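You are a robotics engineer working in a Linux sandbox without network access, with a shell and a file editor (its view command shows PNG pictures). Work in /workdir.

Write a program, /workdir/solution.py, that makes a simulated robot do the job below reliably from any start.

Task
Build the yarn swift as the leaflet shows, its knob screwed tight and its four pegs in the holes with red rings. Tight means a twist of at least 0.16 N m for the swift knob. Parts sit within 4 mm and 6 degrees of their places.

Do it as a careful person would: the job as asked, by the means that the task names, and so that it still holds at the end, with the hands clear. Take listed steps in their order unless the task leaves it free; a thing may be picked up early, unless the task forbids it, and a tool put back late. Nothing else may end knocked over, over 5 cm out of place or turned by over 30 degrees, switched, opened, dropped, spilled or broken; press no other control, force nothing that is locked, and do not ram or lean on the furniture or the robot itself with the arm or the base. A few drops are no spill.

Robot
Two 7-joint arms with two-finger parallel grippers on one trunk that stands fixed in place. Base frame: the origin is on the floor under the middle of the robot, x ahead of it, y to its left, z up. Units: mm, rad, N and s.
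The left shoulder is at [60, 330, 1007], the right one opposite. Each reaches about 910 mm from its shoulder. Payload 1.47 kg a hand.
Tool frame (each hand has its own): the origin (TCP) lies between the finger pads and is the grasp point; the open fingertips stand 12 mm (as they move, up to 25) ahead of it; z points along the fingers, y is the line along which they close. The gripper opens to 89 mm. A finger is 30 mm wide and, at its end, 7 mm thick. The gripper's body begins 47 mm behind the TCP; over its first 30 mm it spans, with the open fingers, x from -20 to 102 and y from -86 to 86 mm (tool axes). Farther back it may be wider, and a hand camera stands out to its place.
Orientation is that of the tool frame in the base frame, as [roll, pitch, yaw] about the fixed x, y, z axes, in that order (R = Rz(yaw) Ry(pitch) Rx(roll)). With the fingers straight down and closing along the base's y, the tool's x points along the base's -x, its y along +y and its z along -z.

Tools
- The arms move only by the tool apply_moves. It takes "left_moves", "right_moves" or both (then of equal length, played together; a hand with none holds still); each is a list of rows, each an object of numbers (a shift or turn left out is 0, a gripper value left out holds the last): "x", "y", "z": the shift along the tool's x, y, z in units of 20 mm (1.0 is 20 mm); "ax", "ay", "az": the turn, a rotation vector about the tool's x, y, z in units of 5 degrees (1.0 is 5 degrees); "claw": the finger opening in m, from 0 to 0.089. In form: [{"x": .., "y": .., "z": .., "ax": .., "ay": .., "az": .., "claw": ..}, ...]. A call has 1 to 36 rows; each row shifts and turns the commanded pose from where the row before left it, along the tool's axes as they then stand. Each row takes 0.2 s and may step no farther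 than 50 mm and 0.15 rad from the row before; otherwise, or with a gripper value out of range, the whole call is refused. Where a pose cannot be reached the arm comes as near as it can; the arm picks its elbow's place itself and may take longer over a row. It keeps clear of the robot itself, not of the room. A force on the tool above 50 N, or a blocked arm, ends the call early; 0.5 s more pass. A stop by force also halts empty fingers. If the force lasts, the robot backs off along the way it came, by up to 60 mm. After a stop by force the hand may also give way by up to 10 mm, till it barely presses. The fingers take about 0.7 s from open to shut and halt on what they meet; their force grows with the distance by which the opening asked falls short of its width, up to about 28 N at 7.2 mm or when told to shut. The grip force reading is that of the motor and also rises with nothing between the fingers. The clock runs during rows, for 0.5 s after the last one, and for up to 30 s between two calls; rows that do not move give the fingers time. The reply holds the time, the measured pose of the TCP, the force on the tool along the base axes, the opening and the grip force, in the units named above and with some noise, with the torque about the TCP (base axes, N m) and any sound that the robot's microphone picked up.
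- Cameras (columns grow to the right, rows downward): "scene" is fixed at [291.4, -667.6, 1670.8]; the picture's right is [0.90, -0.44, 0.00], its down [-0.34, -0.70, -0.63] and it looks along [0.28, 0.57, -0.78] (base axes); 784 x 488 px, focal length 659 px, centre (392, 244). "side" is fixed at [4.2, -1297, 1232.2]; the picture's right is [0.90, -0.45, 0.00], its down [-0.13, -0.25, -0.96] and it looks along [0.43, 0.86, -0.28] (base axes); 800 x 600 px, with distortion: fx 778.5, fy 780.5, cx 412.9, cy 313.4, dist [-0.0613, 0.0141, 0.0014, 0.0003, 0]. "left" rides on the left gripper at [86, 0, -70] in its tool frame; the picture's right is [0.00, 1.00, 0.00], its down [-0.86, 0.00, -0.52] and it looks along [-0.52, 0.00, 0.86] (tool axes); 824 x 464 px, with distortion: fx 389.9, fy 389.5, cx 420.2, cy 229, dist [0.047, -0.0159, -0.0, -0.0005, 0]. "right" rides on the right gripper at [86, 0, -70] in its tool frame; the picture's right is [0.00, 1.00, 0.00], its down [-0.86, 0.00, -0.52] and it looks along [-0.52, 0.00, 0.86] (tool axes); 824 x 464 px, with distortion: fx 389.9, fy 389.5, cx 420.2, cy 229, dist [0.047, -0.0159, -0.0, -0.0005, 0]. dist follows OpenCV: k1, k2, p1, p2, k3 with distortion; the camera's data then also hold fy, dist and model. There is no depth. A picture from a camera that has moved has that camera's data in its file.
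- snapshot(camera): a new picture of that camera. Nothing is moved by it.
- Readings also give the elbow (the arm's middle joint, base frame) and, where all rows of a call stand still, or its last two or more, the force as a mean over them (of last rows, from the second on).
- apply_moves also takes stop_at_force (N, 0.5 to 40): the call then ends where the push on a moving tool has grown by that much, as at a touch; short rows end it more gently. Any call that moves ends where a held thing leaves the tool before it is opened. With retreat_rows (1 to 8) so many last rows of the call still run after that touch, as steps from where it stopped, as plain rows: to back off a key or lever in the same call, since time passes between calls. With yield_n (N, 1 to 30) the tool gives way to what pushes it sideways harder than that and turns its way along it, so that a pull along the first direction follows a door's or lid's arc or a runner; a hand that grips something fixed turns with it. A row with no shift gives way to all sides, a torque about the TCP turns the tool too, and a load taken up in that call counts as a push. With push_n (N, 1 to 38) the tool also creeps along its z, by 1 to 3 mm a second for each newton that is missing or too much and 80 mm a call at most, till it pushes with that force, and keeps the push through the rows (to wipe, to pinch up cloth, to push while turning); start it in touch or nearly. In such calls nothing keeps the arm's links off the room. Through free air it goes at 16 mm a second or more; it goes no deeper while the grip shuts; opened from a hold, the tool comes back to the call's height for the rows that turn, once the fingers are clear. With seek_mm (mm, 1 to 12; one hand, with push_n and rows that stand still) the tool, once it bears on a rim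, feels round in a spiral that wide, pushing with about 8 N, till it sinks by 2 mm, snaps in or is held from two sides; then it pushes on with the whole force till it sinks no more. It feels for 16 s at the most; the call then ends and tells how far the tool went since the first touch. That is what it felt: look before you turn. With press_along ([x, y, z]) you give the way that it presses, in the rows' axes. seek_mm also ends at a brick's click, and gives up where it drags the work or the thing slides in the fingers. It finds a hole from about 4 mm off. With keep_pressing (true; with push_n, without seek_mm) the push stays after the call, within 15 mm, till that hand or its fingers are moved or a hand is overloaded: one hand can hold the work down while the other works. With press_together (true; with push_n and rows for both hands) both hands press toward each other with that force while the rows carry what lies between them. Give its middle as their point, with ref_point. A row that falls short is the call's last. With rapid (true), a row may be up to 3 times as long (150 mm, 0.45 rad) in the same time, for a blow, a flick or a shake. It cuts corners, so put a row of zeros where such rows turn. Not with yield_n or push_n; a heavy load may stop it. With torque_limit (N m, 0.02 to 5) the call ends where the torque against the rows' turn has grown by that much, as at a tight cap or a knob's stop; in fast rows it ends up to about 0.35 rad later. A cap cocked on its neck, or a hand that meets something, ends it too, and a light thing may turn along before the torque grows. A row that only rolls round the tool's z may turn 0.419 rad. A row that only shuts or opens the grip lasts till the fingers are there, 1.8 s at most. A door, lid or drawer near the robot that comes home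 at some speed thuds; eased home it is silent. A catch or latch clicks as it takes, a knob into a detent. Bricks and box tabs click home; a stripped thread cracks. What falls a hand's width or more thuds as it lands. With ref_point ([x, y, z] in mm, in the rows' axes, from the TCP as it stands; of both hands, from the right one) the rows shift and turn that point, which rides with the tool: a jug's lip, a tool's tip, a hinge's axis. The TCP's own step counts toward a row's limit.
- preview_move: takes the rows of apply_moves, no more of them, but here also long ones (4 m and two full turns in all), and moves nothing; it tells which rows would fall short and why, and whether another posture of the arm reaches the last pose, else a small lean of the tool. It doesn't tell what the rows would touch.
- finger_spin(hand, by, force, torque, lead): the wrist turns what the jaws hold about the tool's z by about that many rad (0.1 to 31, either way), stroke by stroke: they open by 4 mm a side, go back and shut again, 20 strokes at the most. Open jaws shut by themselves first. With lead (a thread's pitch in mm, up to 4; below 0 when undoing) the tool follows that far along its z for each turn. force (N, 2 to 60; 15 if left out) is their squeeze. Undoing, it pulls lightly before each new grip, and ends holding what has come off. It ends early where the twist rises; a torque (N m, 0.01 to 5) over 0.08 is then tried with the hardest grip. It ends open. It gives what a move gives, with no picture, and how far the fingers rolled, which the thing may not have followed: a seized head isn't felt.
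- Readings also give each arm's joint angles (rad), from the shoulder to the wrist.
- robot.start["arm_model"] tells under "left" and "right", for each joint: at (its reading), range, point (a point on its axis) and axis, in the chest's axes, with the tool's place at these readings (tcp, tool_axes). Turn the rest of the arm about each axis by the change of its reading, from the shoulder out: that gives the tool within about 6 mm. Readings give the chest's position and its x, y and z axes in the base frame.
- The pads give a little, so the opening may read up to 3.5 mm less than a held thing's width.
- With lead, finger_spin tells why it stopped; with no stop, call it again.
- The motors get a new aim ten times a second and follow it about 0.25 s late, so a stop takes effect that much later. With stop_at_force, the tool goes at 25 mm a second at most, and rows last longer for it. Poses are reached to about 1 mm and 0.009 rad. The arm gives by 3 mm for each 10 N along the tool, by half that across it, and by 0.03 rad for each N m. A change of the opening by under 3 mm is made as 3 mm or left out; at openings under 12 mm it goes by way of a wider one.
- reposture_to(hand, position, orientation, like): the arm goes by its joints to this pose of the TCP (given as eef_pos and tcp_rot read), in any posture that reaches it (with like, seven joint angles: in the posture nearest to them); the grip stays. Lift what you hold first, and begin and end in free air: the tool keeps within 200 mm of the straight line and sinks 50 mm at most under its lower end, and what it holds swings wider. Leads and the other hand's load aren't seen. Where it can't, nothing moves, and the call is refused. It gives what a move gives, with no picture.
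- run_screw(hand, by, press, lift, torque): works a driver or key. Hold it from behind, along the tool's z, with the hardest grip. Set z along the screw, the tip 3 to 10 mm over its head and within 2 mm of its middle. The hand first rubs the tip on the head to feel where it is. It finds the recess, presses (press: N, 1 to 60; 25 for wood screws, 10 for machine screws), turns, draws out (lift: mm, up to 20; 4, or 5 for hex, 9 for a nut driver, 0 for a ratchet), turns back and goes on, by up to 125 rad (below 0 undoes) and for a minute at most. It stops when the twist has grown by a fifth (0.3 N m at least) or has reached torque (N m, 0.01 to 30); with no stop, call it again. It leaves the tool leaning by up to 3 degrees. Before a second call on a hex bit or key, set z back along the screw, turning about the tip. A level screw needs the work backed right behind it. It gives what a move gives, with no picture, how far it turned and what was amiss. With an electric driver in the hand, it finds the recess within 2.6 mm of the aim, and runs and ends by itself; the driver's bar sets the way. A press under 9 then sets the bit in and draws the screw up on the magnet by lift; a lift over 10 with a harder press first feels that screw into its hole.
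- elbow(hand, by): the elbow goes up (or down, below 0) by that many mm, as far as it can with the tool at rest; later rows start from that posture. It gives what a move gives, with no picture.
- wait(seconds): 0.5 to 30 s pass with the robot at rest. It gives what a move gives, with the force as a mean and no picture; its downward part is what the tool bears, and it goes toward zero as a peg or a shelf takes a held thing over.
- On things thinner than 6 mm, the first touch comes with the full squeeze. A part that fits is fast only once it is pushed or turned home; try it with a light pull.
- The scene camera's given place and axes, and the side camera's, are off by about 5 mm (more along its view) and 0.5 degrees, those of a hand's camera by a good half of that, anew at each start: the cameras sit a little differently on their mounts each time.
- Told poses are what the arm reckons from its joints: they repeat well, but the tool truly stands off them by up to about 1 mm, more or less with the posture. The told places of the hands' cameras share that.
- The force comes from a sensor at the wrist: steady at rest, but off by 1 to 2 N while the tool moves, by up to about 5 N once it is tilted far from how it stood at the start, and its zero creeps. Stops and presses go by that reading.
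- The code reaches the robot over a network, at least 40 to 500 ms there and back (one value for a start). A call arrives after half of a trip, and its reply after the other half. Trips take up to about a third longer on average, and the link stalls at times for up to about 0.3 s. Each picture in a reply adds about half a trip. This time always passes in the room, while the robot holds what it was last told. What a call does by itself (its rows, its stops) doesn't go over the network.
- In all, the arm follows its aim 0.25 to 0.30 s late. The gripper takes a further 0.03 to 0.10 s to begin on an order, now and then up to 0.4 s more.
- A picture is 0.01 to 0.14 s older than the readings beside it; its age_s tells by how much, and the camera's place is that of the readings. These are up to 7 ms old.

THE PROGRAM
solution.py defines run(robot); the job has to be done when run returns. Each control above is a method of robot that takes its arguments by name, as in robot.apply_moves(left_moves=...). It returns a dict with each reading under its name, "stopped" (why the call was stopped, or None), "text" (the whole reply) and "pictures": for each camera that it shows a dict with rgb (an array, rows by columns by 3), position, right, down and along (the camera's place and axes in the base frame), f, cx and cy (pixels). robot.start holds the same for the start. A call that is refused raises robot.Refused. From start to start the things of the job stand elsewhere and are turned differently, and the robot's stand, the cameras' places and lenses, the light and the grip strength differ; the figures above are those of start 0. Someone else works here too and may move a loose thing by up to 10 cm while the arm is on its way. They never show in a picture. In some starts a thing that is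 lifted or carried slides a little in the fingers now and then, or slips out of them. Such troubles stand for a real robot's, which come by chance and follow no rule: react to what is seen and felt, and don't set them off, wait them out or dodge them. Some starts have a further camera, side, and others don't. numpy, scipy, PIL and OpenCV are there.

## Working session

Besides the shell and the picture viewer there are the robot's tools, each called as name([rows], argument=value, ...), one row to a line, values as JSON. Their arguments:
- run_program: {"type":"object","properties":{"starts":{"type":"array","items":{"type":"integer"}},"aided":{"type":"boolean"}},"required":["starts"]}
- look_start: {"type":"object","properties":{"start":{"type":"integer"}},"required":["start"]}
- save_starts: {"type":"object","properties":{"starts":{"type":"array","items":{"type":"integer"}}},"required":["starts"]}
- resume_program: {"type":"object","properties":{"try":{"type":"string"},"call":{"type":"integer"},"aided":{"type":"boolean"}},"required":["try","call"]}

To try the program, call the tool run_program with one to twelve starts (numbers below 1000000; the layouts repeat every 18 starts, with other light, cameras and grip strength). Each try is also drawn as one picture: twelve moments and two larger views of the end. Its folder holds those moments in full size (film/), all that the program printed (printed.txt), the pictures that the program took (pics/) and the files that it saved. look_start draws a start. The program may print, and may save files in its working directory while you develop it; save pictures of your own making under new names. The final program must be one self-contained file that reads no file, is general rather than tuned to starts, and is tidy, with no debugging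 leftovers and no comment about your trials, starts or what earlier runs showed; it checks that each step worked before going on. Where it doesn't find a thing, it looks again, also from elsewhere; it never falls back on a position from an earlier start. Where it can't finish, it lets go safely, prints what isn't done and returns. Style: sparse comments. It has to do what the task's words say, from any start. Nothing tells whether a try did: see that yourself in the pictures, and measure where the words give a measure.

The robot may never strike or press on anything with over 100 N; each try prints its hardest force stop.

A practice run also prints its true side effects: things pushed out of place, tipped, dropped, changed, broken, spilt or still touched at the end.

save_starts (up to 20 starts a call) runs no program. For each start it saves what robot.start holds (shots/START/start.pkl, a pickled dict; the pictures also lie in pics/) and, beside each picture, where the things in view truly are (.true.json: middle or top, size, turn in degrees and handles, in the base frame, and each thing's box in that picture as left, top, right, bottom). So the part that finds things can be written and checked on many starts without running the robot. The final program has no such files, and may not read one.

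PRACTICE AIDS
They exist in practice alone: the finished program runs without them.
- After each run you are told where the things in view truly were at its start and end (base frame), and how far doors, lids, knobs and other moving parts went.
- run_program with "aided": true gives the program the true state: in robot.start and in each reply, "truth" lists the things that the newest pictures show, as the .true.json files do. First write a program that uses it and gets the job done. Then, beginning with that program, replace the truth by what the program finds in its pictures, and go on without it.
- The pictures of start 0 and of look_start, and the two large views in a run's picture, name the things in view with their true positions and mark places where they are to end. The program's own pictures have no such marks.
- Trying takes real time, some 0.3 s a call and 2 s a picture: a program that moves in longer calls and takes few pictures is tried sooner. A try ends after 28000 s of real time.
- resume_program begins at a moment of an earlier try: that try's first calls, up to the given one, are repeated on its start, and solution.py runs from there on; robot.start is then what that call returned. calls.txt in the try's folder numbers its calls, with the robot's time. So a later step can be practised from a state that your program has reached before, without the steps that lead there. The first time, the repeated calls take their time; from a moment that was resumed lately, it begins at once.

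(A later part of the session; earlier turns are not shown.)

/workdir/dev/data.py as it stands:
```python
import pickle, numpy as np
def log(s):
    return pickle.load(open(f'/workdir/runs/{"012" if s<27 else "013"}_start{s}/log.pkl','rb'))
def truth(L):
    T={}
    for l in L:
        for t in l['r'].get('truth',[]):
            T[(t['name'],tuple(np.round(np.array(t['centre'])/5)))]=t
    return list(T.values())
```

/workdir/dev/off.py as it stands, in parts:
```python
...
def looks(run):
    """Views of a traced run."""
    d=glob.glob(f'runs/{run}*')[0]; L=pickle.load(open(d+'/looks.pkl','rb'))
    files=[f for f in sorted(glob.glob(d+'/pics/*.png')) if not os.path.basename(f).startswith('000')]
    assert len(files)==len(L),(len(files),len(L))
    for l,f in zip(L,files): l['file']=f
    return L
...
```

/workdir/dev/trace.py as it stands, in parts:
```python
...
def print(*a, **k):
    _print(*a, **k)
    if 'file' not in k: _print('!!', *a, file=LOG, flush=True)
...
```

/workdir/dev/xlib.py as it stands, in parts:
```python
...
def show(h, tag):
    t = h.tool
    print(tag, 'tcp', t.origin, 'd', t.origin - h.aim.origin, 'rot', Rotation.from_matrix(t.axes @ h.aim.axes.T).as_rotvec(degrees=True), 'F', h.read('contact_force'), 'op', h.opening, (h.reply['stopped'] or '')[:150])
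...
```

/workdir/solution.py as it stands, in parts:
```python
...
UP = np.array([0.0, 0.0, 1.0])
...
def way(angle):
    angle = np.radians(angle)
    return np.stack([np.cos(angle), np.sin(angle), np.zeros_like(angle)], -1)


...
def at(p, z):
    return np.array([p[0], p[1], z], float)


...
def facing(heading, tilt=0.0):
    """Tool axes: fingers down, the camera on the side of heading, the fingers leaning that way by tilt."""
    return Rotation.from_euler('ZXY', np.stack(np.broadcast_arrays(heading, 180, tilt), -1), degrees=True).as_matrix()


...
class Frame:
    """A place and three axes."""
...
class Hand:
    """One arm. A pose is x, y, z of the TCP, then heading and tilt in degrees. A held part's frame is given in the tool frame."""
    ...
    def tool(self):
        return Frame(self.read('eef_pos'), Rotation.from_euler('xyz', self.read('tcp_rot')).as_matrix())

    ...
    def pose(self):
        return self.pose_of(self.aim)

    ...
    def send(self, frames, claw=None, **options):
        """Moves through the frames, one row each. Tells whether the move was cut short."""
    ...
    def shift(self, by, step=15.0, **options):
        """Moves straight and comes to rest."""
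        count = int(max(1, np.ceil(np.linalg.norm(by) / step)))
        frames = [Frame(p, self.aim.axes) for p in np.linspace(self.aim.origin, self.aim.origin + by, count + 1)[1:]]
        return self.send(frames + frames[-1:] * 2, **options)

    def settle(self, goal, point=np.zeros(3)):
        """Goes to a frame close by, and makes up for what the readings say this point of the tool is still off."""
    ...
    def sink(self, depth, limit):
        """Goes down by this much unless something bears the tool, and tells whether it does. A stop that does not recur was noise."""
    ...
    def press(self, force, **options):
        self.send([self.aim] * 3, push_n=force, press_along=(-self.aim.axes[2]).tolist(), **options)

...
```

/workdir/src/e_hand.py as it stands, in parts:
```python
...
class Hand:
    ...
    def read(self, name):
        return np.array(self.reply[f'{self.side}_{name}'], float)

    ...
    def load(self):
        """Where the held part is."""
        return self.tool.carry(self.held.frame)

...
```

```bash
cd /workdir; cat src/g_job.py; cat dev/build.sh dev/trace.py dev/tr.sh dev/off.py
```

```text
LOOKOUTS = {'left': [(480, 40, 20), (660, 40, 31), (540, 270, 31)], 'right': [(480, -150, 20), (660, -150, 31), (540, -370, 31)]}
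STEPS = (RING, LOWER, UPPER, KNOB, PEG, PEG, PEG, PEG)
KNOB_TORQUE = 0.25


def raised(pose, by):
    return pose + np.r_[0, 0, by, 0, 0]


class Job:
    def __init__(self, robot):
        self.hands = [Hand(robot, 'left'), Hand(robot, 'right')]
        self.bench = Bench()

    def travel(self, hand, goal, **options):
        for _ in range(3):
            poses = self.bench.route(hand, goal) if self.bench.clutter is not None else [goal]
            if not hand.move(*poses, **options):
                return
            self.check_grip(hand)
        raise Trouble(f'the {hand.side} hand does not get through')

    def park(self, hand):
        pose = np.array([400, 480 * hand.sign, 1040, 0, 0])
        if np.linalg.norm(hand.pose - pose) > 10:
            self.travel(hand, pose)

    def check_grip(self, hand):
        if hand.held and abs(hand.opening - hand.held.kind.width + 1) > 4:
            name, hand.held = hand.held.kind.name, None
            raise Trouble(f'the {name} is not in the fingers')

    def look(self, hand):
        view = hand.look()
        self.check_grip(hand)
        return view.behind(hand.held.on(hand.tool).bodies(1.5)) if hand.held else view

    def tour(self, stops):
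        """Each hand in turn looks from its stops while the other one waits aside."""
        views = []
        for hand in self.hands:
            self.park(hand)
        for hand in self.hands:
            for pose in stops(hand):
                self.travel(hand, np.array(pose, float), claw=None if hand.held else 89)
                views.append(self.look(hand))
            self.park(hand)
        return views

    def survey(self):
        views = self.tour(lambda hand: [(x, y, 1020, 0, tilt) for x, y, tilt in LOOKOUTS[hand.side]])
        if self.bench.z is None:
            heights = [end[1, 2] for view in views for end in bar_ends(view)]
            bars = spot_bars(views, np.median(heights) - BAR_H)[:2] if heights else []
            if not bars:
                raise Trouble("the swift's arms are not seen")

            def turns(hand):
                middle = min((bar.origin for bar in bars), key=lambda p: apart(p, hand.shoulder))
                spot = hand.shoulder + way(hand.azimuth(middle)) * np.clip(apart(middle, hand.shoulder), 380, 550)
                return [(*spot[:2], middle[2] + 230, hand.azimuth(middle) + turn, 0) for turn in (-100, 0, 100)]
            views += self.tour(turns)
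            self.bench.z = calibrate(views, bars)
        self.bench.take_stock(views)

    def cross_yaw(self):
        """The turn of the cross that keeps it farthest from the loose pegs, the knob and the leaflet, with its holes in reach."""
        bench, planner = self.bench, Planner(self.bench)
        tall = bench.floor() > bench.z + LOWER.seat - 6
        for part in bench.loose:
            tall |= bench.grid.cover(part.bodies()[0]) & (part.kind is KNOB)
        room = ndimage.distance_transform_edt(~tall) * bench.grid.step

        def cost(yaw):
            arms = [Frame.level(bench.swift.origin, yaw + turn) for turn in (0, 90, 180, 270)]
            gap = min(bench.grid.read(room, arm.out(LOWER.bodies[0][LOWER.bodies[0][:, 0] > 70])).min() for arm in arms)
            holes = [arm.carry(Frame([RED, 0, PEG.seat])) for arm in arms]
            return 600 / (gap + 4) + sum(min(planner.best(hand, PEG, hole, hold)[0] for hand in self.hands for hold in PEG.holds) for hole in holes)
        return min(np.arange(0.0, 90, 5), key=cost)

    def seats(self, kind):
        """Where on the swift a part of this kind may go."""
        if kind is PEG:
            return self.bench.holes()
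        if kind is LOWER:
            self.bench.swift = Frame.level(self.bench.swift.origin, self.cross_yaw())
            return [Frame.level(UP * kind.seat, turn) for turn in (0, 90)]
        return [Frame.level(UP * kind.seat, 90 + self.bench.built[-1].frame.yaw)]

    def choose(self, kind):
        """A loose part, and the hand and the pose that suit both its place now and its seat."""
        bench = self.bench
        parts, seats = [part for part in bench.loose if part.kind is kind], self.seats(kind)
        if not parts:
            raise Trouble(f'no {kind.name} is seen lying about')
        ways, planner = list(itertools.product(self.hands, kind.holds)), Planner(bench, *bench.built[:4])
        puts = np.array([[planner.best(hand, kind, bench.swift.carry(seat), hold)[0] for hand, hold in ways] for seat in seats])
        picks = [[planner.best(hand, kind, part.frame, hold) for hand, hold in ways] for part in parts for planner in [Planner(bench, part)]]
        costs = np.array([[cost for cost, _ in row] for row in picks])[:, None] + puts
        pairs = zip(*linear_sum_assignment(costs.min(2)))
        i, j = min(pairs, key=lambda pair: costs[pair].min() + apart(parts[pair[0]].frame.origin, bench.swift.origin) / 8)
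        k = costs[i, j].argmin()
        if costs[i, j, k] > 1000:
            raise Trouble(f'the {kind.name} or its seat is out of reach')
        return parts[i], *ways[k], picks[i][k][1], seats[j]

    def pick(self, hand, part, hold, pose):
        kind = part.kind
        for other in self.hands:
            if other is not hand:
                self.park(other)
        self.travel(hand, raised(pose, 80), claw=kind.width + 2 * GAP)
        frame = confirm([self.look(hand)], kind, part.frame)
        if not frame:
            raise Trouble(f'the {kind.name} is not where it was')
        part.frame = Frame.level(frame.origin, pose[3] + wrap(frame.yaw - pose[3], 180) * kind.long)
        goal = part.frame.carry(hold)
        hand.settle(Frame(goal.origin + UP * 40, goal.axes))
        if hand.sink(40, 6):
            hand.shift(UP * 50)
            raise Trouble(f'the fingers meet something beside the {kind.name}')
        hand.grip(0)
        held = hand.tool.relative(part.frame)
        hand.held = Part(kind, Frame(held.origin * [1, 0, 1], hold.axes.T))
        self.check_grip(hand)
        self.bench.loose.remove(part)
        hand.shift(UP * 30, 5)
        self.check_grip(hand)

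    def present(self, hand, seat, above):
        """Brings the held part to this height over its seat, as the camera sees both from there."""
        bench, kind = self.bench, hand.held.kind
        hold = hand.held.frame.relative(Frame(np.zeros(3)))
        cost, pose = Planner(bench, *bench.built[:4]).best(hand, kind, bench.swift.carry(seat), hold)
        if cost > 1000:
            raise Trouble(f'the seat of the {kind.name} is out of reach')
        for _ in range(3):
            self.travel(hand, raised(pose, above + 20))
            before = bench.swift.carry(seat)
            if not bench.follow_swift([self.look(hand)], seat.yaw):
                raise Trouble('the swift is not where it was')
            frame = bench.swift.carry(seat)
            goal = Frame.level(frame.origin, pose[3] + wrap(frame.yaw - pose[3], 180) * kind.long)
            if apart(frame.origin, before.origin) < 12:
                return Frame(goal.origin + UP * above, goal.axes).carry(hold)
            pose = hand.pose_of(goal.carry(hold))
        raise Trouble('the swift does not stay put')

    def thread(self, hand, seat):
        """Lowers a ring or a bar down the spindle, feeling for the way wherever it catches."""
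        bench = self.bench
        hand.settle(self.present(hand, seat, STUD_H + 8 - seat.origin[2]), hand.held.frame.origin)
        for _ in range(4):
            hand.sink(hand.load.origin[2] - bench.z - seat.origin[2] + 4, 4)
            self.check_grip(hand)
            height = hand.load.origin[2] - bench.z
            if height < seat.origin[2] + 3:
                return
            if height + NOTCH_H * (hand.held.kind is UPPER) > SHOULDER_H - 3:
                hand.press(6, seek_mm=3)
            else:
                hand.press(10)
        raise Trouble(f'the {hand.held.kind.name} does not go down the spindle')

    def screw(self, hand, seat):
        """Sets the knob on the stud and turns it tight."""
        bench = self.bench
        hand.settle(self.present(hand, seat, STUD_H + 8 - seat.origin[2]), hand.held.frame.origin)
        hand.sink(16, 4)
        if hand.load.origin[2] - bench.z > STUD_H - 1.2:
            hand.press(6, seek_mm=3)
        self.check_grip(hand)
        if hand.load.origin[2] - bench.z > STUD_H - 1.2:
            raise Trouble('the knob does not go onto the stud')
        pose, hand.held = hand.pose, None
        for _ in range(10):
            hand.spin(by=2 * np.pi, force=15, torque=KNOB_TORQUE, lead=1)
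            if 'twist' in (hand.reply['stopped'] or ''):
                return
            hand.move([*pose[:2], hand.aim.origin[2], pose[3], 0])
        raise Trouble('the knob does not come tight')

    def plug(self, hand, seat):
        """Lands the peg's tenon just outside the hole and slides it inward till it drops in."""
        bench, tip = self.bench, hand.held.frame.origin
        for across in (0, 2, -2, 0, 3.5, -3.5):
            goal = self.present(hand, seat, TENON_H + 6)
            hole = bench.swift.carry(seat).carry(Frame(UP * TENON_H))
            hand.settle(Frame(goal.origin + hole.axes @ [3, across, 0], goal.axes), tip)
            free = hand.force

            def felt():
                self.check_grip(hand)
                return hole.into(hand.load.origin), (hand.force - free) @ hole.axes
            hand.shift(-UP * 8.5, 2, stop_at_force=6)
            while felt()[1][2] < 1.6 and felt()[0][2] > -10:
                hand.shift(-UP * 0.8)
            while felt()[1][2] > 1.0 and felt()[1][0] < 3.5 and felt()[0][0] > -3.5:
                hand.shift(hole.axes @ [-0.7, 0, 0])
            hand.sink(felt()[0][2] + TENON_H + 5, 4)
            if felt()[0][2] < 1.5 - TENON_H:
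                hand.shift(UP * max(0, -1 - TENON_H - felt()[0][2]))
                return
            hand.shift(UP * 20, 4)
        raise Trouble('the peg does not go into its hole')

    def let_go(self, hand, kind):
        hand.held = None
        hand.grip(kind.width + 2 * GAP)
        hand.shift(UP * 70)

    def add(self, kind):
        """Puts the next part on the swift and looks that it sits."""
        bench, hand = self.bench, next((hand for hand in self.hands if hand.held), None)
        if hand:
            hold, planner = hand.held.frame.relative(Frame(np.zeros(3))), Planner(bench)
            seat = min(self.seats(kind), key=lambda seat: planner.best(hand, kind, bench.swift.carry(seat), hold)[0])
        else:
            part, hand, hold, pose, seat = self.choose(kind)
            self.pick(hand, part, hold, pose)
        {KNOB: self.screw, PEG: self.plug}.get(kind, self.thread)(hand, seat)
        self.let_go(hand, kind)
        bench.built.append(Part(kind, seat))
        view = self.look(hand)
        if not (bench.follow_swift([view], seat.yaw) and confirm([view], kind, bench.swift.carry(seat), 4)):
            print(f'The {kind.name} is not seen in its seat.')

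    def build(self):
        troubles, known = 0, False
        while len(self.bench.built) <= len(STEPS):
            try:
                if not known:
                    self.survey()
                known = True
                self.add(STEPS[len(self.bench.built) - 1])
            except Trouble as trouble:
                print(f'Trouble: {trouble}.')
                troubles, known = troubles + 1, False
                if troubles > 3:
                    break
        for hand in self.hands:
            self.park(hand)


def run(robot):
    Job(robot).build()
#!/bin/bash
# build.sh [tail.py] : sources + optional development tail -> solution.py
cd /workdir; for f in src/[a-z]_*.py; do cat $f; [ $f != "$(ls src/[a-z]_*.py | tail -1)" ] && printf '\n\n'; done | cat -s > solution.py
python3 - <<'PY'
import re
s=open('/workdir/solution.py').read()
s=re.sub(r'\n\n+((?:#[^\n]*\n)*(?:def|class) )',r'\n\n\n\1',s)
s=re.sub(r'(\n    [^\n]*)\n\n([A-Z#])',r'\1\n\n\n\2',s)
open('/workdir/solution.py','w').write(s)
PY
[ -n "$1" ] && cat "$@" >> solution.py; python3 -m py_compile solution.py


# ---- development trace ----
import pickle, sys
np.set_printoptions(suppress=True, precision=1, linewidth=250)
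LOG = open('trace.txt', 'w')
STATE = dict(calls=0, pics=0, looks=[])
def log(*a): print(*a, file=LOG, flush=True)
class Spy:
    def __init__(self, robot): self.r = robot; self.start = robot.start; self.Refused = robot.Refused; self.truth = []
    def __getattr__(self, name):
        def call(**k):
            out = getattr(self.r, name)(**k); STATE['calls'] += 1
            if 'truth' in out and name == 'snapshot': self.truth = out['truth']
            if name == 'snapshot': STATE['pics'] += 1; STATE['pic'] = out['pictures'][k['camera']]
            if name in ('apply_moves', 'finger_spin'):
                side = k.get('hand') or ('left' if 'left_moves' in k else 'right')
                opts = {a: b for a, b in k.items() if not a.endswith('moves') and a not in ('press_along', 'hand')}
                extra = [l for l in out['text'].split('\n') if not l.startswith(('left_', 'right_', 'chest', 't:', 'stopped')) and l.strip() and 'joints allow' not in l]
                log('  #%d %.0fs %s' % (STATE['calls'], out['t'], side[0]), np.array(out[side + '_eef_pos']), 'F', np.array(out.get(side + '_mean force', out[side + '_contact_force'])), 'op', out[side + '_opening'], opts or '', (out['stopped'] or '').replace('the force on the tool changed by as much as was asked','FORCE').replace('stopped in ','').split('; the commanded')[0][:160], ' | '.join(extra)[:260])
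            return out
        return call
def traced(cls, name):
    inner = getattr(cls, name)
    def outer(self, *a, **k):
        log(f'> {name}', *[getattr(x, 'side', None) or getattr(x, 'name', None) or '' for x in a], '(after call %d)' % STATE['calls'])
        return inner(self, *a, **k)
    setattr(cls, name, outer)
for n in ('survey', 'add', 'pick', 'present', 'let_go'): traced(Job, n)
_look = Hand.look
def look(self):
    v = _look(self); T = self.robot.truth
    STATE['looks'].append(dict(pic={k: x for k, x in STATE['pic'].items() if k != 'rgb'}, side=self.side, call=STATE['calls'], tool=(self.tool.origin, self.tool.axes), opening=self.opening, mount=self.camera.mount, table=self.camera.table, truth=T,
        held=self.held and (self.held.kind.name, self.held.frame.origin, self.held.frame.axes), z=JOB.bench.z, swift=JOB.bench.swift and (JOB.bench.swift.origin, JOB.bench.swift.yaw)))
    note = ''
    if self.held and T:
        c = self.load.out(UP * self.held.kind.bodies[0][:, 2].max() / 2); t = min(T, key=lambda t: np.linalg.norm(t['centre'] - c))
        note = f"held {t['name']} off(tool) {(t['centre'] - c) @ self.tool.axes} tilt {t['tilt']}"
    log('  pic', STATE['pics'], 'call', STATE['calls'], note)
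    return v
Hand.look = look
_fit = fit
def fit(views, shape, frame, slack, reach):
    out = _fit(views, shape, frame, slack, reach)
    if getattr(shape, '__name__', '').endswith('shape'): log('    fit', shape.__name__, len(views), out[0].origin, '%.1f' % out[0].yaw, 'moved', frame.into(out[0].origin), 'lean %.1f' % out[0].lean, '%d/%d' % out[1:])
    return out
_print = print
def print(*a, **k):
    _print(*a, **k)
    if 'file' not in k: _print('!!', *a, file=LOG, flush=True)
def run(robot):
    global JOB
    JOB = Job(Spy(robot))
    try: JOB.build()
    finally: pickle.dump(STATE['looks'], open('looks.pkl', 'wb'))
#!/bin/bash
# tr.sh run from to : trace without surveys
awk '/^> survey/{print; skip=1} /^> add|^!!/{skip=0} !skip' /workdir/runs/$1*/trace.txt | sed -n "/$2/,/${3:-NEVER}/p" | sed "s/ hand)//; s/{'stop_at_force': \([0-9]*\)}/S\1/; s/  */ /g; s/\[ /[/g" | cut -c1-${W:-210}
import sys,time,glob; sys.path.insert(0,'dev')
from data import *
for f in sorted(glob.glob('src/[a-f]_*.py')): exec(open(f).read())
np.set_printoptions(suppress=True,precision=2,linewidth=200)
CAMERA_AT = np.array([86.0, 0.0, -70.0]); CAMERA_AXES = np.array([[0, 1, 0], [-0.8555, 0, -0.5178], [-0.5178, 0, 0.8555]])
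def mkview(pic,cam,op=88.8):
    v=View(pic,cam); axes=v.told[1].T@CAMERA_AXES; tool=Frame(v.told[0]-axes@CAMERA_AT,axes)
    return v.behind(map(tool.out,finger_bodies(op)))
import pickle,os
from PIL import Image
def looks(run):
    """Views of a traced run."""
    d=glob.glob(f'runs/{run}*')[0]; L=pickle.load(open(d+'/looks.pkl','rb'))
    files=[f for f in sorted(glob.glob(d+'/pics/*.png')) if not os.path.basename(f).startswith('000')]
    assert len(files)==len(L),(len(files),len(L))
    for l,f in zip(L,files): l['file']=f
    return L
KINDS={k.name:k for k in (BASE,RING,LOWER,UPPER,KNOB,PEG)}
def view_of(l,L=None,mask=True):
    cam=Camera(); cam.mount=l['mount'] if L is None else [m['mount'] for m in L if m['side']==l['side']][-1]; cam.table=l['table']
    l['rgb']=np.array(Image.open(l['file']).convert('RGB')); v=View(dict(l['pic'],rgb=l['rgb']),cam); tool=Frame(*l['tool']); v.rgb=l['rgb']
    v=v.behind(map(tool.out,finger_bodies(l['opening'])))
    if mask and l['held']: v=v.behind(Part(KINDS[l['held'][0]],tool.carry(Frame(*l['held'][1:]))).bodies(1.5))
    return v
def draw(v,items,scale=2,crop=None):
    im=cv2.resize((v.rgb[...,::-1]*(0.7+0.3*v.clear[...,None])).astype(np.uint8),None,fx=scale,fy=scale,interpolation=cv2.INTER_CUBIC); pts=[]
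    for shape,frame in items:
        for _,p,_,_ in shape(frame.into(v.place)):
            for uv in v.project(frame.out(p)):
                uv=uv*scale+(scale-1)/2; pts.append(uv); cv2.circle(im,tuple(np.round(uv*8).astype(int)),9,(0,255,255),-1,cv2.LINE_AA,3)
    if crop:
        c=np.clip(np.median(pts,0).astype(int),crop,np.array(im.shape[1::-1])-crop); im=im[c[1]-crop:c[1]+crop,c[0]-crop:c[0]+crop]
    return im
```

```bash
cd /workdir; ls runs/024_start41 runs/024_start41/film; cat runs/024_start41/printed.txt; W=200 dev/tr.sh 024_start41 'add bearing' 'add knob' | grep -v '^ fit' | head -120
```

```text
runs/024_start41:
calls.txt
film
film.png
looks.pkl
pics
printed.txt
solution.py
trace.txt

runs/024_start41/film:
00_0s.png
01_23s.png
02_61s.png
03_92s.png
04_122s.png
05_156s.png
06_224s.png
07_279s.png
08_347s.png
09_442s.png
10_615s.png
11_710s.png
Trouble: the bearing ring does not go down the spindle.
Trouble: the upper arm does not go down the spindle.
The upper arm is not seen in its seat.
> add bearing ring (after call 42)
> pick left (after call 42)
 #43 76s l [428.1 72. 827.1] F [0.3 -0.2 -0.5] op 56.1 
 pic 13 call 45 
 #46 79s l [428.4 72.1 787.2] F [0.6 -0.1 -0.2] op 56.1 
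 #47 80s l [428.8 71.1 787.2] F [0.3 0.1 -0. ] op 56.1 
 #48 85s l [428.5 71.3 747.4] F [0. -0.1 -0.3] op 56.1 S6 
 #49 86s l [428.6 71.3 747.5] F [0. -0.1 -0.2] op 41.1 
 #50 89s l [428.3 71.2 777.2] F [0.2 -0.1 -0.4] op 41.1 
> present left (after call 50)
 #51 92s l [590.9 -54.8 852.1] F [0.7 0.1 -0.3] op 40.5 
 pic 14 call 53 held bearing ring off(tool) [-1.1 -0. 4. ] tilt 1
 #54 94s l [590.7 -55.4 831.9] F [0.3 0.1 -0.7] op 40.5 
 #55 95s l [590.9 -54.1 831.9] F [0.2 0. -0.4] op 40.5 
 #56 98s l [590.9 -54.6 817.8] F [0.3 0. -0.1] op 40.5 S4 row 11 (left: FORCE 
 #57 99s l [590.9 -54.6 817.8] F [0.1 0.2 0.1] op 40.5 S4 row 3 (left: FORCE 
 #58 106s l [592.1 -53.8 780.7] F [-0.7 0.6 3.1] op 40.5 {'push_n': 6, 'seek_mm': 3} row 3 (left: it sank and bears again, or is held from two sides the left tool went since the first touch: [1.0, 0.9
 #59 107s l [592.1 -53.7 780.7] F [0.2 0.1 0. ] op 40.5 S4 row 3 (left: FORCE 
 #60 108s l [592.1 -53.8 780.7] F [0.2 0.2 0. ] op 40.5 S4 row 3 (left: FORCE 
 #61 110s l [592.3 -53.9 780.6] F [-4.1 3.8 8.4] op 40.5 {'push_n': 10} 
 #62 111s l [592.2 -53.9 780.7] F [-0.2 0.5 0.5] op 40.5 S4 row 3 (left: FORCE 
 #63 112s l [592.2 -54. 780.7] F [0.1 0.2 0. ] op 40.5 S4 row 3 (left: FORCE 
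 #64 113s l [592.3 -54.1 780.6] F [-4.2 3.8 8.5] op 40.5 {'push_n': 10} 
 #65 114s l [592.3 -54.2 780.5] F [0.2 -0.1 -0.2] op 40.5 S4 row 3 (left: FORCE 
 #66 115s l [592.4 -54.2 780.5] F [0.4 -0.3 0.1] op 40.5 S4 row 3 (left: FORCE 
 #67 117s l [592.4 -54.2 780.4] F [-2.5 1.9 8. ] op 40.5 {'push_n': 10} 
!! Trouble: the bearing ring does not go down the spindle.
> survey (after call 67)
> add bearing ring (after call 88)
> present left (after call 88)
 #89 162s l [590.6 -53.3 843.7] F [0.6 -0.3 -0.6] op 40.5 
 pic 21 call 91 held bearing ring off(tool) [-1. -0.5 3.7] tilt 1
 #92 165s l [590.5 -53.9 823.9] F [0.4 -0. -0.8] op 40.5 
 #93 166s l [591.5 -54.8 832. ] F [0. -0.1 -0.5] op 40.5 
 #94 169s l [591.5 -54.8 817.4] F [0.5 -0.2 -0.1] op 40.5 S4 row 10 (left: FORCE 
 #95 170s l [591.5 -54.9 817.4] F [0.4 -0.1 0. ] op 40.5 S4 row 3 (left: FORCE 
 #96 176s l [592.7 -53.8 780.3] F [-0.9 0.4 2.8] op 40.5 {'push_n': 6, 'seek_mm': 3} row 3 (left: it sank and bears again, or is held from two sides the left tool went since the first touch: [1.0, 1.3
 #97 177s l [592.6 -53.8 780.3] F [-0.2 0.1 -0.1] op 40.5 S4 row 3 (left: FORCE 
 #98 178s l [592.6 -53.8 780.3] F [-0.2 0. -0.1] op 40.5 S4 row 3 (left: FORCE 
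> let_go left bearing ring (after call 98)
 #99 180s l [592.6 -53.8 780.3] F [-0.1 0.1 -0.2] op 56.1 
 #100 182s l [592.3 -53.3 850.8] F [0. 0.1 -0. ] op 56.1 
 pic 22 call 102 
> add lower arm (after call 102)
> pick left (after call 102)
 #103 187s l [568.3 185.1 827.9] F [-0.1 -0.5 -0.2] op 42.2 
 pic 23 call 105 
 #106 190s l [568.6 185. 787.7] F [0.3 -0. -0.4] op 42.2 
 #107 195s l [569.3 184.7 748.4] F [0.1 0.1 -0.3] op 42.2 S6 
 #108 196s l [569.1 184.8 747.7] F [0.1 0.2 -0.1] op 27.9 
 #109 198s l [569.2 184.9 778. ] F [0.2 -0.3 -1.3] op 27.9 
> present left (after call 109)
 #110 202s l [591.3 -53.9 851.8] F [0.3 -0.4 -1.2] op 27.9 
 pic 24 call 112 held lower swift arm off(tool) [-0.6 -0.1 0.5] tilt 0
 #113 205s l [591.3 -53.6 831.8] F [0.3 -0.1 -1.5] op 27.9 
 #114 206s l [592. -54.3 831.3] F [0.1 0.1 -1.3] op 27.9 
 #115 209s l [591.8 -54.3 813.9] F [-0.2 0.4 -0.2] op 27.9 S4 row 12 (left: FORCE 
 #116 210s l [591.8 -54. 812.9] F [0.2 0.3 -1.4] op 27.9 S4 row 3 (left: FORCE 
 #117 213s l [591.8 -54.3 793.6] F [0.3 0. 0. ] op 27.9 S4 row 13 (left: FORCE 
 #118 214s l [591.7 -54.3 793.6] F [0.2 0. 0.1] op 27.9 S4 row 3 (left: FORCE 
> let_go left lower arm (after call 118)
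 #119 216s l [591.7 -54.3 793.5] F [0.1 -0.1 -0.1] op 41.5 
 #120 218s l [591.7 -53.7 863.4] F [0.2 0. -0.1] op 41.5 
 pic 25 call 122 
> add upper arm (after call 122)
> pick right (after call 122)
 #123 224s l [401.1 480.7 1038.4] F [0.1 0.2 -0.1] op 41.5 
 #124 228s r [578.9 -320.6 829.2] F [0.3 0.3 -0.3] op 42.2 
 pic 26 call 126 
 #127 231s r [577.6 -320.8 788.7] F [-0. 0.3 0.1] op 42.2 
 #128 236s r [578.2 -320.5 748.8] F [-0.1 0.3 0.4] op 42.2 S6 
 #129 237s r [578.2 -320.6 748.9] F [-0. 0.3 0.5] op 27.9 
 #130 239s r [577.6 -320.2 778.7] F [-0.3 -0.1 -0.7] op 27.9 
> present right (after call 130)
 #131 243s r [560.7 -74.7 853.9] F [-0.4 0. -1. ] op 27.9 
 pic 27 call 133 held upper swift arm off(tool) [0.8 0.3 0.3] tilt 0
 #134 245s r [559.9 -74.3 833.9] F [-0.1 0.1 -1.1] op 27.9 
 #135 246s r [561.8 -75.5 833.6] F [-0.2 -0.1 -0.9] op 27.9 
 #136 248s r [561.8 -75.5 833.6] F [-0.3 -0.1 -0.9] op 27.9 
 #137 251s r [561.4 -75.4 814.1] F [-0.3 -0.2 -0.8] op 27.9 S4 row 13 (right: FORCE 
 #138 252s r [561.9 -75.2 813.7] F [-0.4 0. -0.8] op 27.9 S4 row 3 (right: FORCE 
 #139 263s r [560.9 -74.1 801.9] F [-0.4 -0.2 4.8] op 27.9 {'push_n': 6, 'seek_mm': 3} row 3 (right: it sank and bears again, or is held from two sides the right tool went since the first touch: [-0.3
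 #140 265s r [560.9 -74.1 801.9] F [-0.7 -0.1 0.9] op 27.9 S4 row 3 (right: FORCE 
 #141 266s r [560.9 -74.2 801.9] F [-0.5 0. 0.9] op 27.9 S4 row 3 (right: FORCE 
 #142 267s r [560.9 -74.1 801.5] F [-3.9 -2. 7. ] op 27.9 {'push_n': 10} 
 #143 268s r [560.8 -74.2 800.3] F [-0.5 -0.1 -0.7] op 27.9 S4 row 3 (right: FORCE 
 #144 269s r [561.1 -74.1 800.2] F [-0.2 -0.1 0.2] op 27.9 S4 row 3 (right: FORCE 
 #145 271s r [561.1 -73.9 799.8] F [-4.1 -2.1 7.2] op 27.9 {'push_n': 10} 
 #146 272s r [561.5 -73.7 798.8] F [0.8 0.9 -0.5] op 27.9 S4 row 3 (right: FORCE 
 #147 273s r [561.6 -73.8 798.9] F [0.6 0.7 0.6] op 27.9 S4 row 3 (right: FORCE 
 #148 274s r [561.6 -73.8 798.5] F [-2.6 -1.1 6.5] op 27.9 {'push_n': 10} 
!! Trouble: the upper arm does not go down the spindle.
> survey (after call 148)
> add upper arm (after call 169)
> present right (after call 169)
 #170 318s r [559.4 -71.5 846.7] F [-0.1 0.3 -0.8] op 27.9 
 pic 34 call 172 held upper swift arm off(tool) [-1.3 -0.5 -6.8] tilt 7
 #173 320s r [558.5 -71.5 827.3] F [-0.1 -0.1 -1.2] op 27.9 
 #174 321s r [559.6 -72. 833.3] F [-0.4 -0.1 -0.6] op 27.9 
 #175 325s r [559.4 -72. 805.5] F [-0.4 -0.1 0.8] op 27.9 S4 row 18 (right: FORCE 
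 #176 327s r [560.2 -72.2 804.7] F [-0.7 0. -0.7] op 27.9 S4 row 4 (right: FORCE 
 #177 328s r [560. -72. 801.9] F [0. 0.1 0.2] op 27.9 S4 row 4 (right: FORCE 
 #178 329s r [560.1 -72. 801.7] F [-0.3 0.1 0.4] op 27.9 S4 row 3 (right: FORCE 
 #179 330s r [560.4 -72. 800.7] F [-1.8 -0.8 5.8] op 27.9 {'push_n': 10} 
 #180 332s r [560.8 -71.7 799.1] F [2.5 1.7 -1.5] op 27.9 S4 row 3 (right: FORCE 
 #181 333s r [560.8 -71.4 798.7] F [3.4 2.1 -1.7] op 27.9 S4 row 3 (right: FORCE 
 #182 334s r [560.7 -71.1 796.5] F [-0.5 0.3 5.7] op 27.9 {'push_n': 10} 
 #183 335s r [560.8 -71. 796.4] F [3.2 1.7 -0.1] op 27.9 S4 row 2 (right: FORCE 
 #184 336s r [560.8 -71.1 796.3] F [2.8 1.9 -0.1] op 27.9 S4 row 3 (right: FORCE 
> let_go right upper arm (after call 184)
 #185 337s r [559.1 -72.2 796.5] F [0.4 0.4 0.2] op 42.5 
 #186 339s r [560.4 -72.4 866.5] F [-0.5 -0.2 0.4] op 42.5 
 pic 35 call 188 
!! The upper arm is not seen in its seat.
> add knob (after call 188)
```

```bash
cd /workdir; W=260 dev/tr.sh 024_start39 'add' | grep -n -B12 -A5 '!!.*Trouble' | head -60
```

```text
231- #234 564s l [570.9 -175.6 887.1] F [0.4 0.3 0.2] op 29.6 
232- pic 34 call 236 
233- fit peg_shape 1 [571.1 -175.1 730.5] 0.0 moved [0. 0.1 0. ] lean 0.0 50/53
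234- #237 567s l [571.1 -176. 846.8] F [0.3 0. 0.3] op 29.6 
235- #238 568s l [570.6 -174.9 846.5] F [0.3 0.2 0.4] op 29.6 
236- #239 573s l [570.6 -174.4 807.4] F [0.6 -0. 0.2] op 29.6 S6 
237- #240 574s l [570.6 -174.4 807.3] F [0.7 -0.1 0.2] op 16.0 
238- #241 576s l [570.8 -174.3 837.3] F [0.3 0.1 0.2] op 16.0 
239-> present left (after call 241)
240- #242 578s l [570.1 -173.6 951. ] F [0.5 -0.2 0.2] op 16.0 left hand out of reach, approached as far as the arm can: row 4 (row 4: the arm is stretched; short by 23.0 mm and 0.0 rad)
241- #243 579s l [568.3 -172.6 961.6] F [0.3 -0.3 0.5] op 16.0 left hand out of reach, approached as far as the arm can: row 1 (row 1: the arm is stretched; short by 12.0 mm and 0.0 rad)
242- #244 580s l [566.9 -171.7 964.8] F [0.4 -0.2 0.1] op 16.0 left hand out of reach, approached as far as the arm can: row 1 (row 1: the arm is stretched; short by 8.0 mm and 0.0 rad)
243:!! Trouble: the left hand does not get through.
244-> survey (after call 244)
245-> add peg (after call 265)
246-> present left (after call 265)
247- #266 625s l [662.5 6.5 889.9] F [0.8 0. -0.3] op 16.0 
248- pic 41 call 268 held swift peg off(tool) [-0.1 0. -0.9] tilt 1
```

```bash
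cd /workdir; cat dev/xlib.py | head -40; grep -v '^$' runs/024_start41/calls.txt | sed -n '133,141p' | cut -c1-200; python3 - <<'E'
import pickle,numpy as np
L=pickle.load(open('runs/024_start41/looks.pkl','rb'))
l=L[26]
for t in l['truth']: print({k:v for k,v in t.items() if k!='box'})
print(l['held'],l['swift'],l['z'],l['tool'])
E
```

```text
import pickle
np.set_printoptions(suppress=True, precision=2, linewidth=200)
def show(h, tag):
    t = h.tool
    print(tag, 'tcp', t.origin, 'd', t.origin - h.aim.origin, 'rot', Rotation.from_matrix(t.axes @ h.aim.axes.T).as_rotvec(degrees=True), 'F', h.read('contact_force'), 'op', h.opening, (h.reply['stopped'] or '')[:150])
def truth(h, *names):
    for t in h.robot.snapshot(camera='scene').get('truth', []):
        if any(n in t['name'] for n in names): print('   T', t['name'], t['centre'], t['yaw'], t['tilt'])
MOUNT0 = np.array([1.9727708721876882, 3.8021758679834656, 4.586380889217752, 0.08182664692436953, -0.09060096173023252, 0.21001899733113566])
def draw(view, shape, frame, name):
    im = np.dstack([np.clip(128 + 90 * view.light + k * 60 * view.warm + g * 90 * view.green, 0, 255) for k, g in ((-1, 0), (0, 1), (1, 0))]).astype(np.uint8)
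    im = cv2.resize(im, None, fx=3, fy=3, interpolation=cv2.INTER_CUBIC)
    for _, p, _, _ in shape(frame.into(view.place)):
        for uv in view.project(frame.out(p)): cv2.circle(im, tuple(np.round((uv * 3 + 1) * 8).astype(int)), 10, (0, 255, 255), -1, cv2.LINE_AA, 3)
    cv2.imwrite(name, im)
def lean(f): return np.degrees(f.axes[:2, 2])
133 244.0 s snapshot
134 245.3 s apply_moves
135 246.5 s apply_moves
136 247.7 s apply_moves
137 250.9 s apply_moves
138 252.1 s apply_moves
139 263.4 s apply_moves
140 264.6 s apply_moves
141 265.7 s apply_moves
{'name': 'swift base', 'centre': [591.0, -53.0, 758.0], 'size': [144.0, 144.0, 76.0], 'yaw': 142.0, 'tilt': 0, 'foot_top_z': [720.0, 796.0]}
{'name': 'bearing ring', 'centre': [591.0, -53.0, 758.0], 'size': [42.0, 42.0, 16.0], 'yaw': -81.0, 'tilt': 0, 'foot_top_z': [750.0, 766.0]}
{'name': 'lower swift arm', 'centre': [591.0, -54.0, 776.0], 'size': [330.0, 28.0, 20.0], 'yaw': 125.0, 'tilt': 0, 'foot_top_z': [766.0, 786.0]}
{'name': 'upper swift arm', 'centre': [591.0, -54.0, 835.0], 'size': [330.0, 28.0, 20.0], 'yaw': 35.0, 'tilt': 0, 'foot_top_z': [824.0, 845.0]}
{'name': 'swift peg', 'centre': [551.0, 97.0, 783.0], 'size': [19.0, 19.0, 106.0], 'yaw': -76.0, 'tilt': 0, 'foot_top_z': [730.0, 836.0]}
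{'name': 'swift peg', 'centre': [613.0, 112.0, 783.0], 'size': [19.0, 19.0, 106.0], 'yaw': -76.0, 'tilt': 0, 'foot_top_z': [730.0, 836.0]}
{'name': 'swift peg', 'centre': [480.0, -203.0, 783.0], 'size': [19.0, 19.0, 106.0], 'yaw': -107.0, 'tilt': 0, 'foot_top_z': [730.0, 836.0]}
{'name': 'swift peg', 'centre': [541.0, -222.0, 783.0], 'size': [19.0, 19.0, 106.0], 'yaw': -107.0, 'tilt': 0, 'foot_top_z': [730.0, 836.0]}
{'name': 'swift knob', 'centre': [368.0, -19.0, 729.0], 'size': [32.0, 32.0, 18.0], 'yaw': 114.0, 'tilt': 0, 'foot_top_z': [720.0, 738.0]}
{'name': 'peg block', 'centre': [511.0, -213.0, 732.0], 'size': [50.0, 120.0, 24.0], 'yaw': -107.0, 'tilt': 0, 'foot_top_z': [720.0, 744.0]}
{'name': 'peg block', 'centre': [582.0, 104.0, 732.0], 'size': [50.0, 120.0, 24.0], 'yaw': -76.0, 'tilt': 0, 'foot_top_z': [720.0, 744.0]}
{'name': 'leaflet', 'centre': [866.0, -22.0, 853.0], 'size': [420.0, 193.0, 265.0], 'yaw': -92.0, 'tilt': 0, 'foot_top_z': [720.0, 985.0]}
{'name': 'braiding stand leg', 'centre': [630.0, -471.0, 821.0], 'size': [19.0, 19.0, 186.0], 'yaw': -90.0, 'tilt': 0, 'foot_top_z': [728.0, 914.0]}
{'name': 'braiding stand leg', 'centre': [690.0, -471.0, 821.0], 'size': [19.0, 19.0, 186.0], 'yaw': -90.0, 'tilt': 0, 'foot_top_z': [728.0, 914.0]}
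('upper arm', array([35.7631011 ,  0.        , 28.62935057]), array([[ 1.0000000e+00,  0.0000000e+00,  0.0000000e+00],
       [ 0.0000000e+00, -1.0000000e+00,  1.2246468e-16],
       [ 0.0000000e+00, -1.2246468e-16, -1.0000000e+00]])) (array([591.17988707, -55.30816429, 720.37780094]), np.float64(34.81110166851988)) 720.377800940208 (array([560.7, -74.7, 853.7]), array([[ 0.82021022,  0.57204027,  0.00501215],
       [ 0.57204038, -0.82022399,  0.0015539 ],
       [ 0.00499998,  0.00159263, -0.99998623]]))
```

```bash
cd /workdir; python3 - <<'E'
exec(open('dev/off.py').read())
L=looks('024_start41')
ims=[np.array(Image.open(L[i]['file']).convert('RGB')) for i in (13,23,26,35)]
Image.fromarray(np.vstack([np.hstack(ims[:2]),np.hstack(ims[2:])])).save('v/a.png')
print([(i,l['held'] and l['held'][0]) for i,l in enumerate(L) if l['held']])
E
```

```text
[(13, 'bearing ring'), (14, 'bearing ring'), (15, 'bearing ring'), (16, 'bearing ring'), (20, 'bearing ring'), (23, 'lower arm'), (26, 'upper arm'), (30, 'upper arm'), (31, 'upper arm'), (32, 'upper arm'), (33, 'upper arm'), (36, 'knob'), (39, 'peg'), (42, 'peg'), (45, 'peg'), (48, 'peg')]
```

View /workdir/v/a.png

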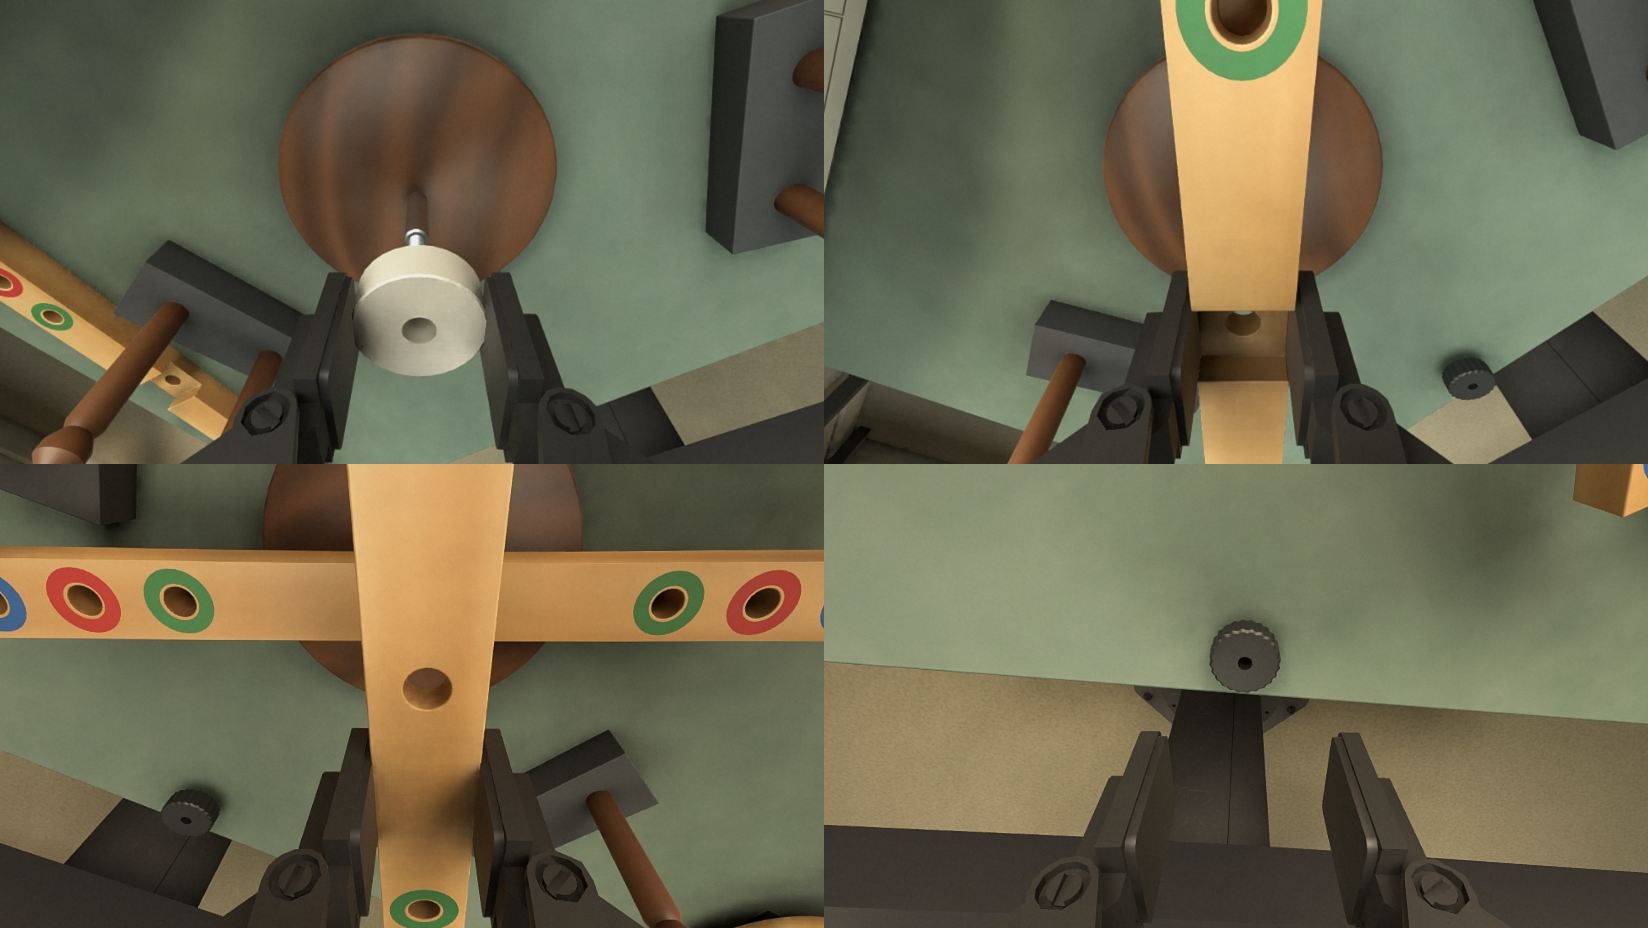

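```bash
cd /workdir; cat > dev/x6.py <<'E'

def T(h):
    t=[t for t in h.robot.snapshot(camera='right')['truth'] if t['name'] in ('upper swift arm','swift base')]
    return [(x['centre'],x['tilt']) for x in t]
def run(robot):
    h=Hand(robot,'right')
    home=Frame(h.tool.origin+UP*14, facing(*h.pose[3:4],0))
    centre=np.array([560.9,-74.1])
    for mode,(dx,dy) in [(m,d) for m in ('seek3','own3') for d in ((0.7,-1.3),(-1.3,0.8),(1.2,1.2))]:
        h.settle(Frame(at(centre+[dx,dy],home.origin[2]),home.axes))
        s=f'{mode} {dx} {dy}:'
        for k in range(3):
            h.sink(h.tool.origin[2]-790,3)
            s+=f' z{h.tool.origin[2]:.1f}'
            if h.tool.origin[2]<797: break
            t0=h.reply['t']
            if mode=='seek3': h.press(3,seek_mm=3)
            else:
                a=h.aim; n=30; th=np.arange(1,n+1)*36.0; r=np.linspace(0.6,2.4,n)
                h.send([Frame(a.origin+ri*way(t),a.axes) for ri,t in zip(r,th)],push_n=3,press_along=[0,0,1])
            s+=f' -> {h.tool.origin} F{h.force} {h.reply["t"]-t0:.0f}s'
        print(s,T(h))
        h.shift(UP*(home.origin[2]-h.aim.origin[2]),4)
E
cat src/[a-f]_*.py dev/xlib.py dev/x6.py > solution.py; python3 -m py_compile solution.py
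```

```text
(no output)
```

resume_program(try="024_start41", call=138, aided=true)

```text
start 41: the program ran to its end; ended at 474 s after 78 calls; force stops 0; side effects: swift upper is still touched; picture: runs/025_start41/film.png
truly, at the start (base frame, mm): swift base middle [591.0, -53.0, 758.0], turned 142.0 degrees; bearing ring middle [428.0, 73.0, 728.0], turned -85.0 degrees; lower swift arm middle [568.0, 186.0, 730.0], turned 175.0 degrees; upper swift arm middle [615.0, -317.0, 730.0], turned 5.0 degrees; swift peg middle [551.0, 97.0, 783.0], turned -76.0 degrees; swift peg middle [613.0, 112.0, 783.0], turned -76.0 degrees; swift peg middle [480.0, -203.0, 783.0], turned -107.0 degrees; swift peg middle [541.0, -222.0, 783.0], turned -107.0 degrees; swift knob middle [368.0, -19.0, 729.0], turned 114.0 degrees; peg block middle [582.0, 104.0, 732.0], turned -76.0 degrees; braiding stand leg middle [630.0, -471.0, 821.0], turned -90.0 degrees; peg block middle [511.0, -213.0, 732.0], turned -107.0 degrees; braiding stand leg middle [690.0, -471.0, 821.0], turned -90.0 degrees; braiding stand leg middle [630.0, -539.0, 821.0], turned -90.0 degrees; braiding stand leg middle [690.0, -539.0, 821.0], turned -90.0 degrees; braiding stand top middle [480.0, -505.0, 743.0], turned -90.0 degrees
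truly, at the end (base frame, mm): swift base middle [593.0, -54.0, 758.0], turned 142.0 degrees; bearing ring middle [593.0, -54.0, 758.0], turned -80.0 degrees; lower swift arm middle [593.0, -54.0, 776.0], turned 127.0 degrees; upper swift arm middle [599.0, -53.0, 814.0], turned 35.0 degrees; swift peg middle [551.0, 97.0, 783.0], turned -76.0 degrees; swift peg middle [613.0, 112.0, 783.0], turned -76.0 degrees; swift peg middle [480.0, -203.0, 783.0], turned -107.0 degrees; swift peg middle [541.0, -222.0, 783.0], turned -107.0 degrees; swift knob middle [368.0, -19.0, 729.0], turned 114.0 degrees; peg block middle [511.0, -213.0, 732.0], turned -107.0 degrees; peg block middle [582.0, 104.0, 732.0], turned -76.0 degrees; leaflet middle [866.0, -22.0, 853.0], turned -92.0 degrees; braiding stand leg middle [630.0, -471.0, 821.0], turned -90.0 degrees; braiding stand leg middle [690.0, -471.0, 821.0], turned -90.0 degrees
seek3 0.7 -1.3: z814.6 -> [559.9 -74.9 805. ] F[-0.44 -0.2   1.61] 6s z804.8 -> [562.2 -74.6 804.1] F[-0.62 -0.29  2.06] 10s z804.1 -> [557.5 -72.4 804.5] F[-0.26 -0.18  1.7 ] 17s [([591.0, -54.0, 758.0], 0), ([588.0, -53.0, 787.0], 2)]
seek3 -1.3 0.8: z813.8 -> [560.3 -73.7 803.9] F[-0.87 -0.25  1.12] 5s z804.0 -> [560.  -73.5 793.9] F[-0.75 -0.51  1.73] 8s z793.9 [([591.0, -54.0, 758.0], 0), ([591.0, -54.0, 777.0], 2)]
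seek3 1.2 1.2: z804.7 -> [558.8 -76.7 803.4] F[-0.72 -0.23  1.74] 17s z803.4 -> [559.1 -74.9 802.8] F[-0.71  0.23  2.27] 13s z802.8 -> [557.7 -77.4 802. ] F[-0.66 -0.14  2.04] 5s [([589.0, -55.0, 758.0], 0), ([588.0, -57.0, 787.0], 5)]
own3 0.7 -1.3: z813.0 -> [560.9 -75.9 803.1] F[-8.4 -2.3  5.2] 7s z802.6 -> [561.  -75.9 802.7] F[-5.9 -1.5  4.6] 7s z802.4 -> [563.  -75.7 802.2] F[-8.9 -3.6  5.1] 7s [([589.0, -55.0, 758.0], 0), ([592.0, -55.0, 787.0], 5)]
own3 -1.3 0.8: z811.7 -> [562.1 -74.1 808.3] F[-0.1 -0.4 -0.8] 7s z802.2 -> [562.8 -74.2 802.1] F[-6.1 -1.9  4.8] 7s z801.9 -> [564.  -73.8 801.6] F[-9.2 -3.9  4. ] 7s [([590.0, -55.0, 758.0], 0), ([593.0, -54.0, 788.0], 6)]
own3 1.2 1.2: z811.6 -> [564.2 -73.7 803.9] F[-1.6 -1.1 -0.9] 7s z803.4 -> [564.2 -73.5 801.6] F[-8.7 -3.4  5.5] 7s z801.3 -> [565.9 -73.1 801.5] F[-10.6  -3.7   4.5] 7s [([592.0, -54.0, 758.0], 0), ([595.0, -53.0, 788.0], 7)]
```

```bash
cd /workdir; cat > dev/x6.py <<'E'

def T(h):
    t=[t for t in h.robot.snapshot(camera='right')['truth'] if t['name'] in ('upper swift arm','swift base','lower swift arm')]
    return [(x['centre'],x['tilt'],x['yaw']) for x in t]
def run(robot):
    h=Hand(robot,'right')
    axes=facing(*h.pose[3:4],0)
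    h.settle(Frame([560.2,-73.6,818],axes))
    h.sink(11,3); show(h,'down'); print(T(h))
    c=h.aim.origin.copy()
    def go(dx,dy,z): h.send([Frame([c[0]+dx,c[1]+dy,z],h.aim.axes)]*3)
    for z in (806,805,804,803):
        go(0,0,z); show(h,z); print(h.force)
    for dy in (-1,0,1,2,-2):
        s=''
        for dx in (-2,-1,0,1,2):
            h.send([Frame(at(h.aim.origin,806),h.aim.axes)]*2+[Frame([c[0]+dx,c[1]+dy,806],h.aim.axes)]*3); f0=h.force; p0=h.tool.origin
            go(dx,dy,803); s+=f'\n  {dx} {dy} {p0-[560,-74,800]} F{f0} -> {h.tool.origin-[560,-74,800]} F{h.force}'
        print(s,T(h))
E
cat src/[a-f]_*.py dev/xlib.py dev/x6.py > solution.py; python3 -m py_compile solution.py
```

```text
(no output)
```

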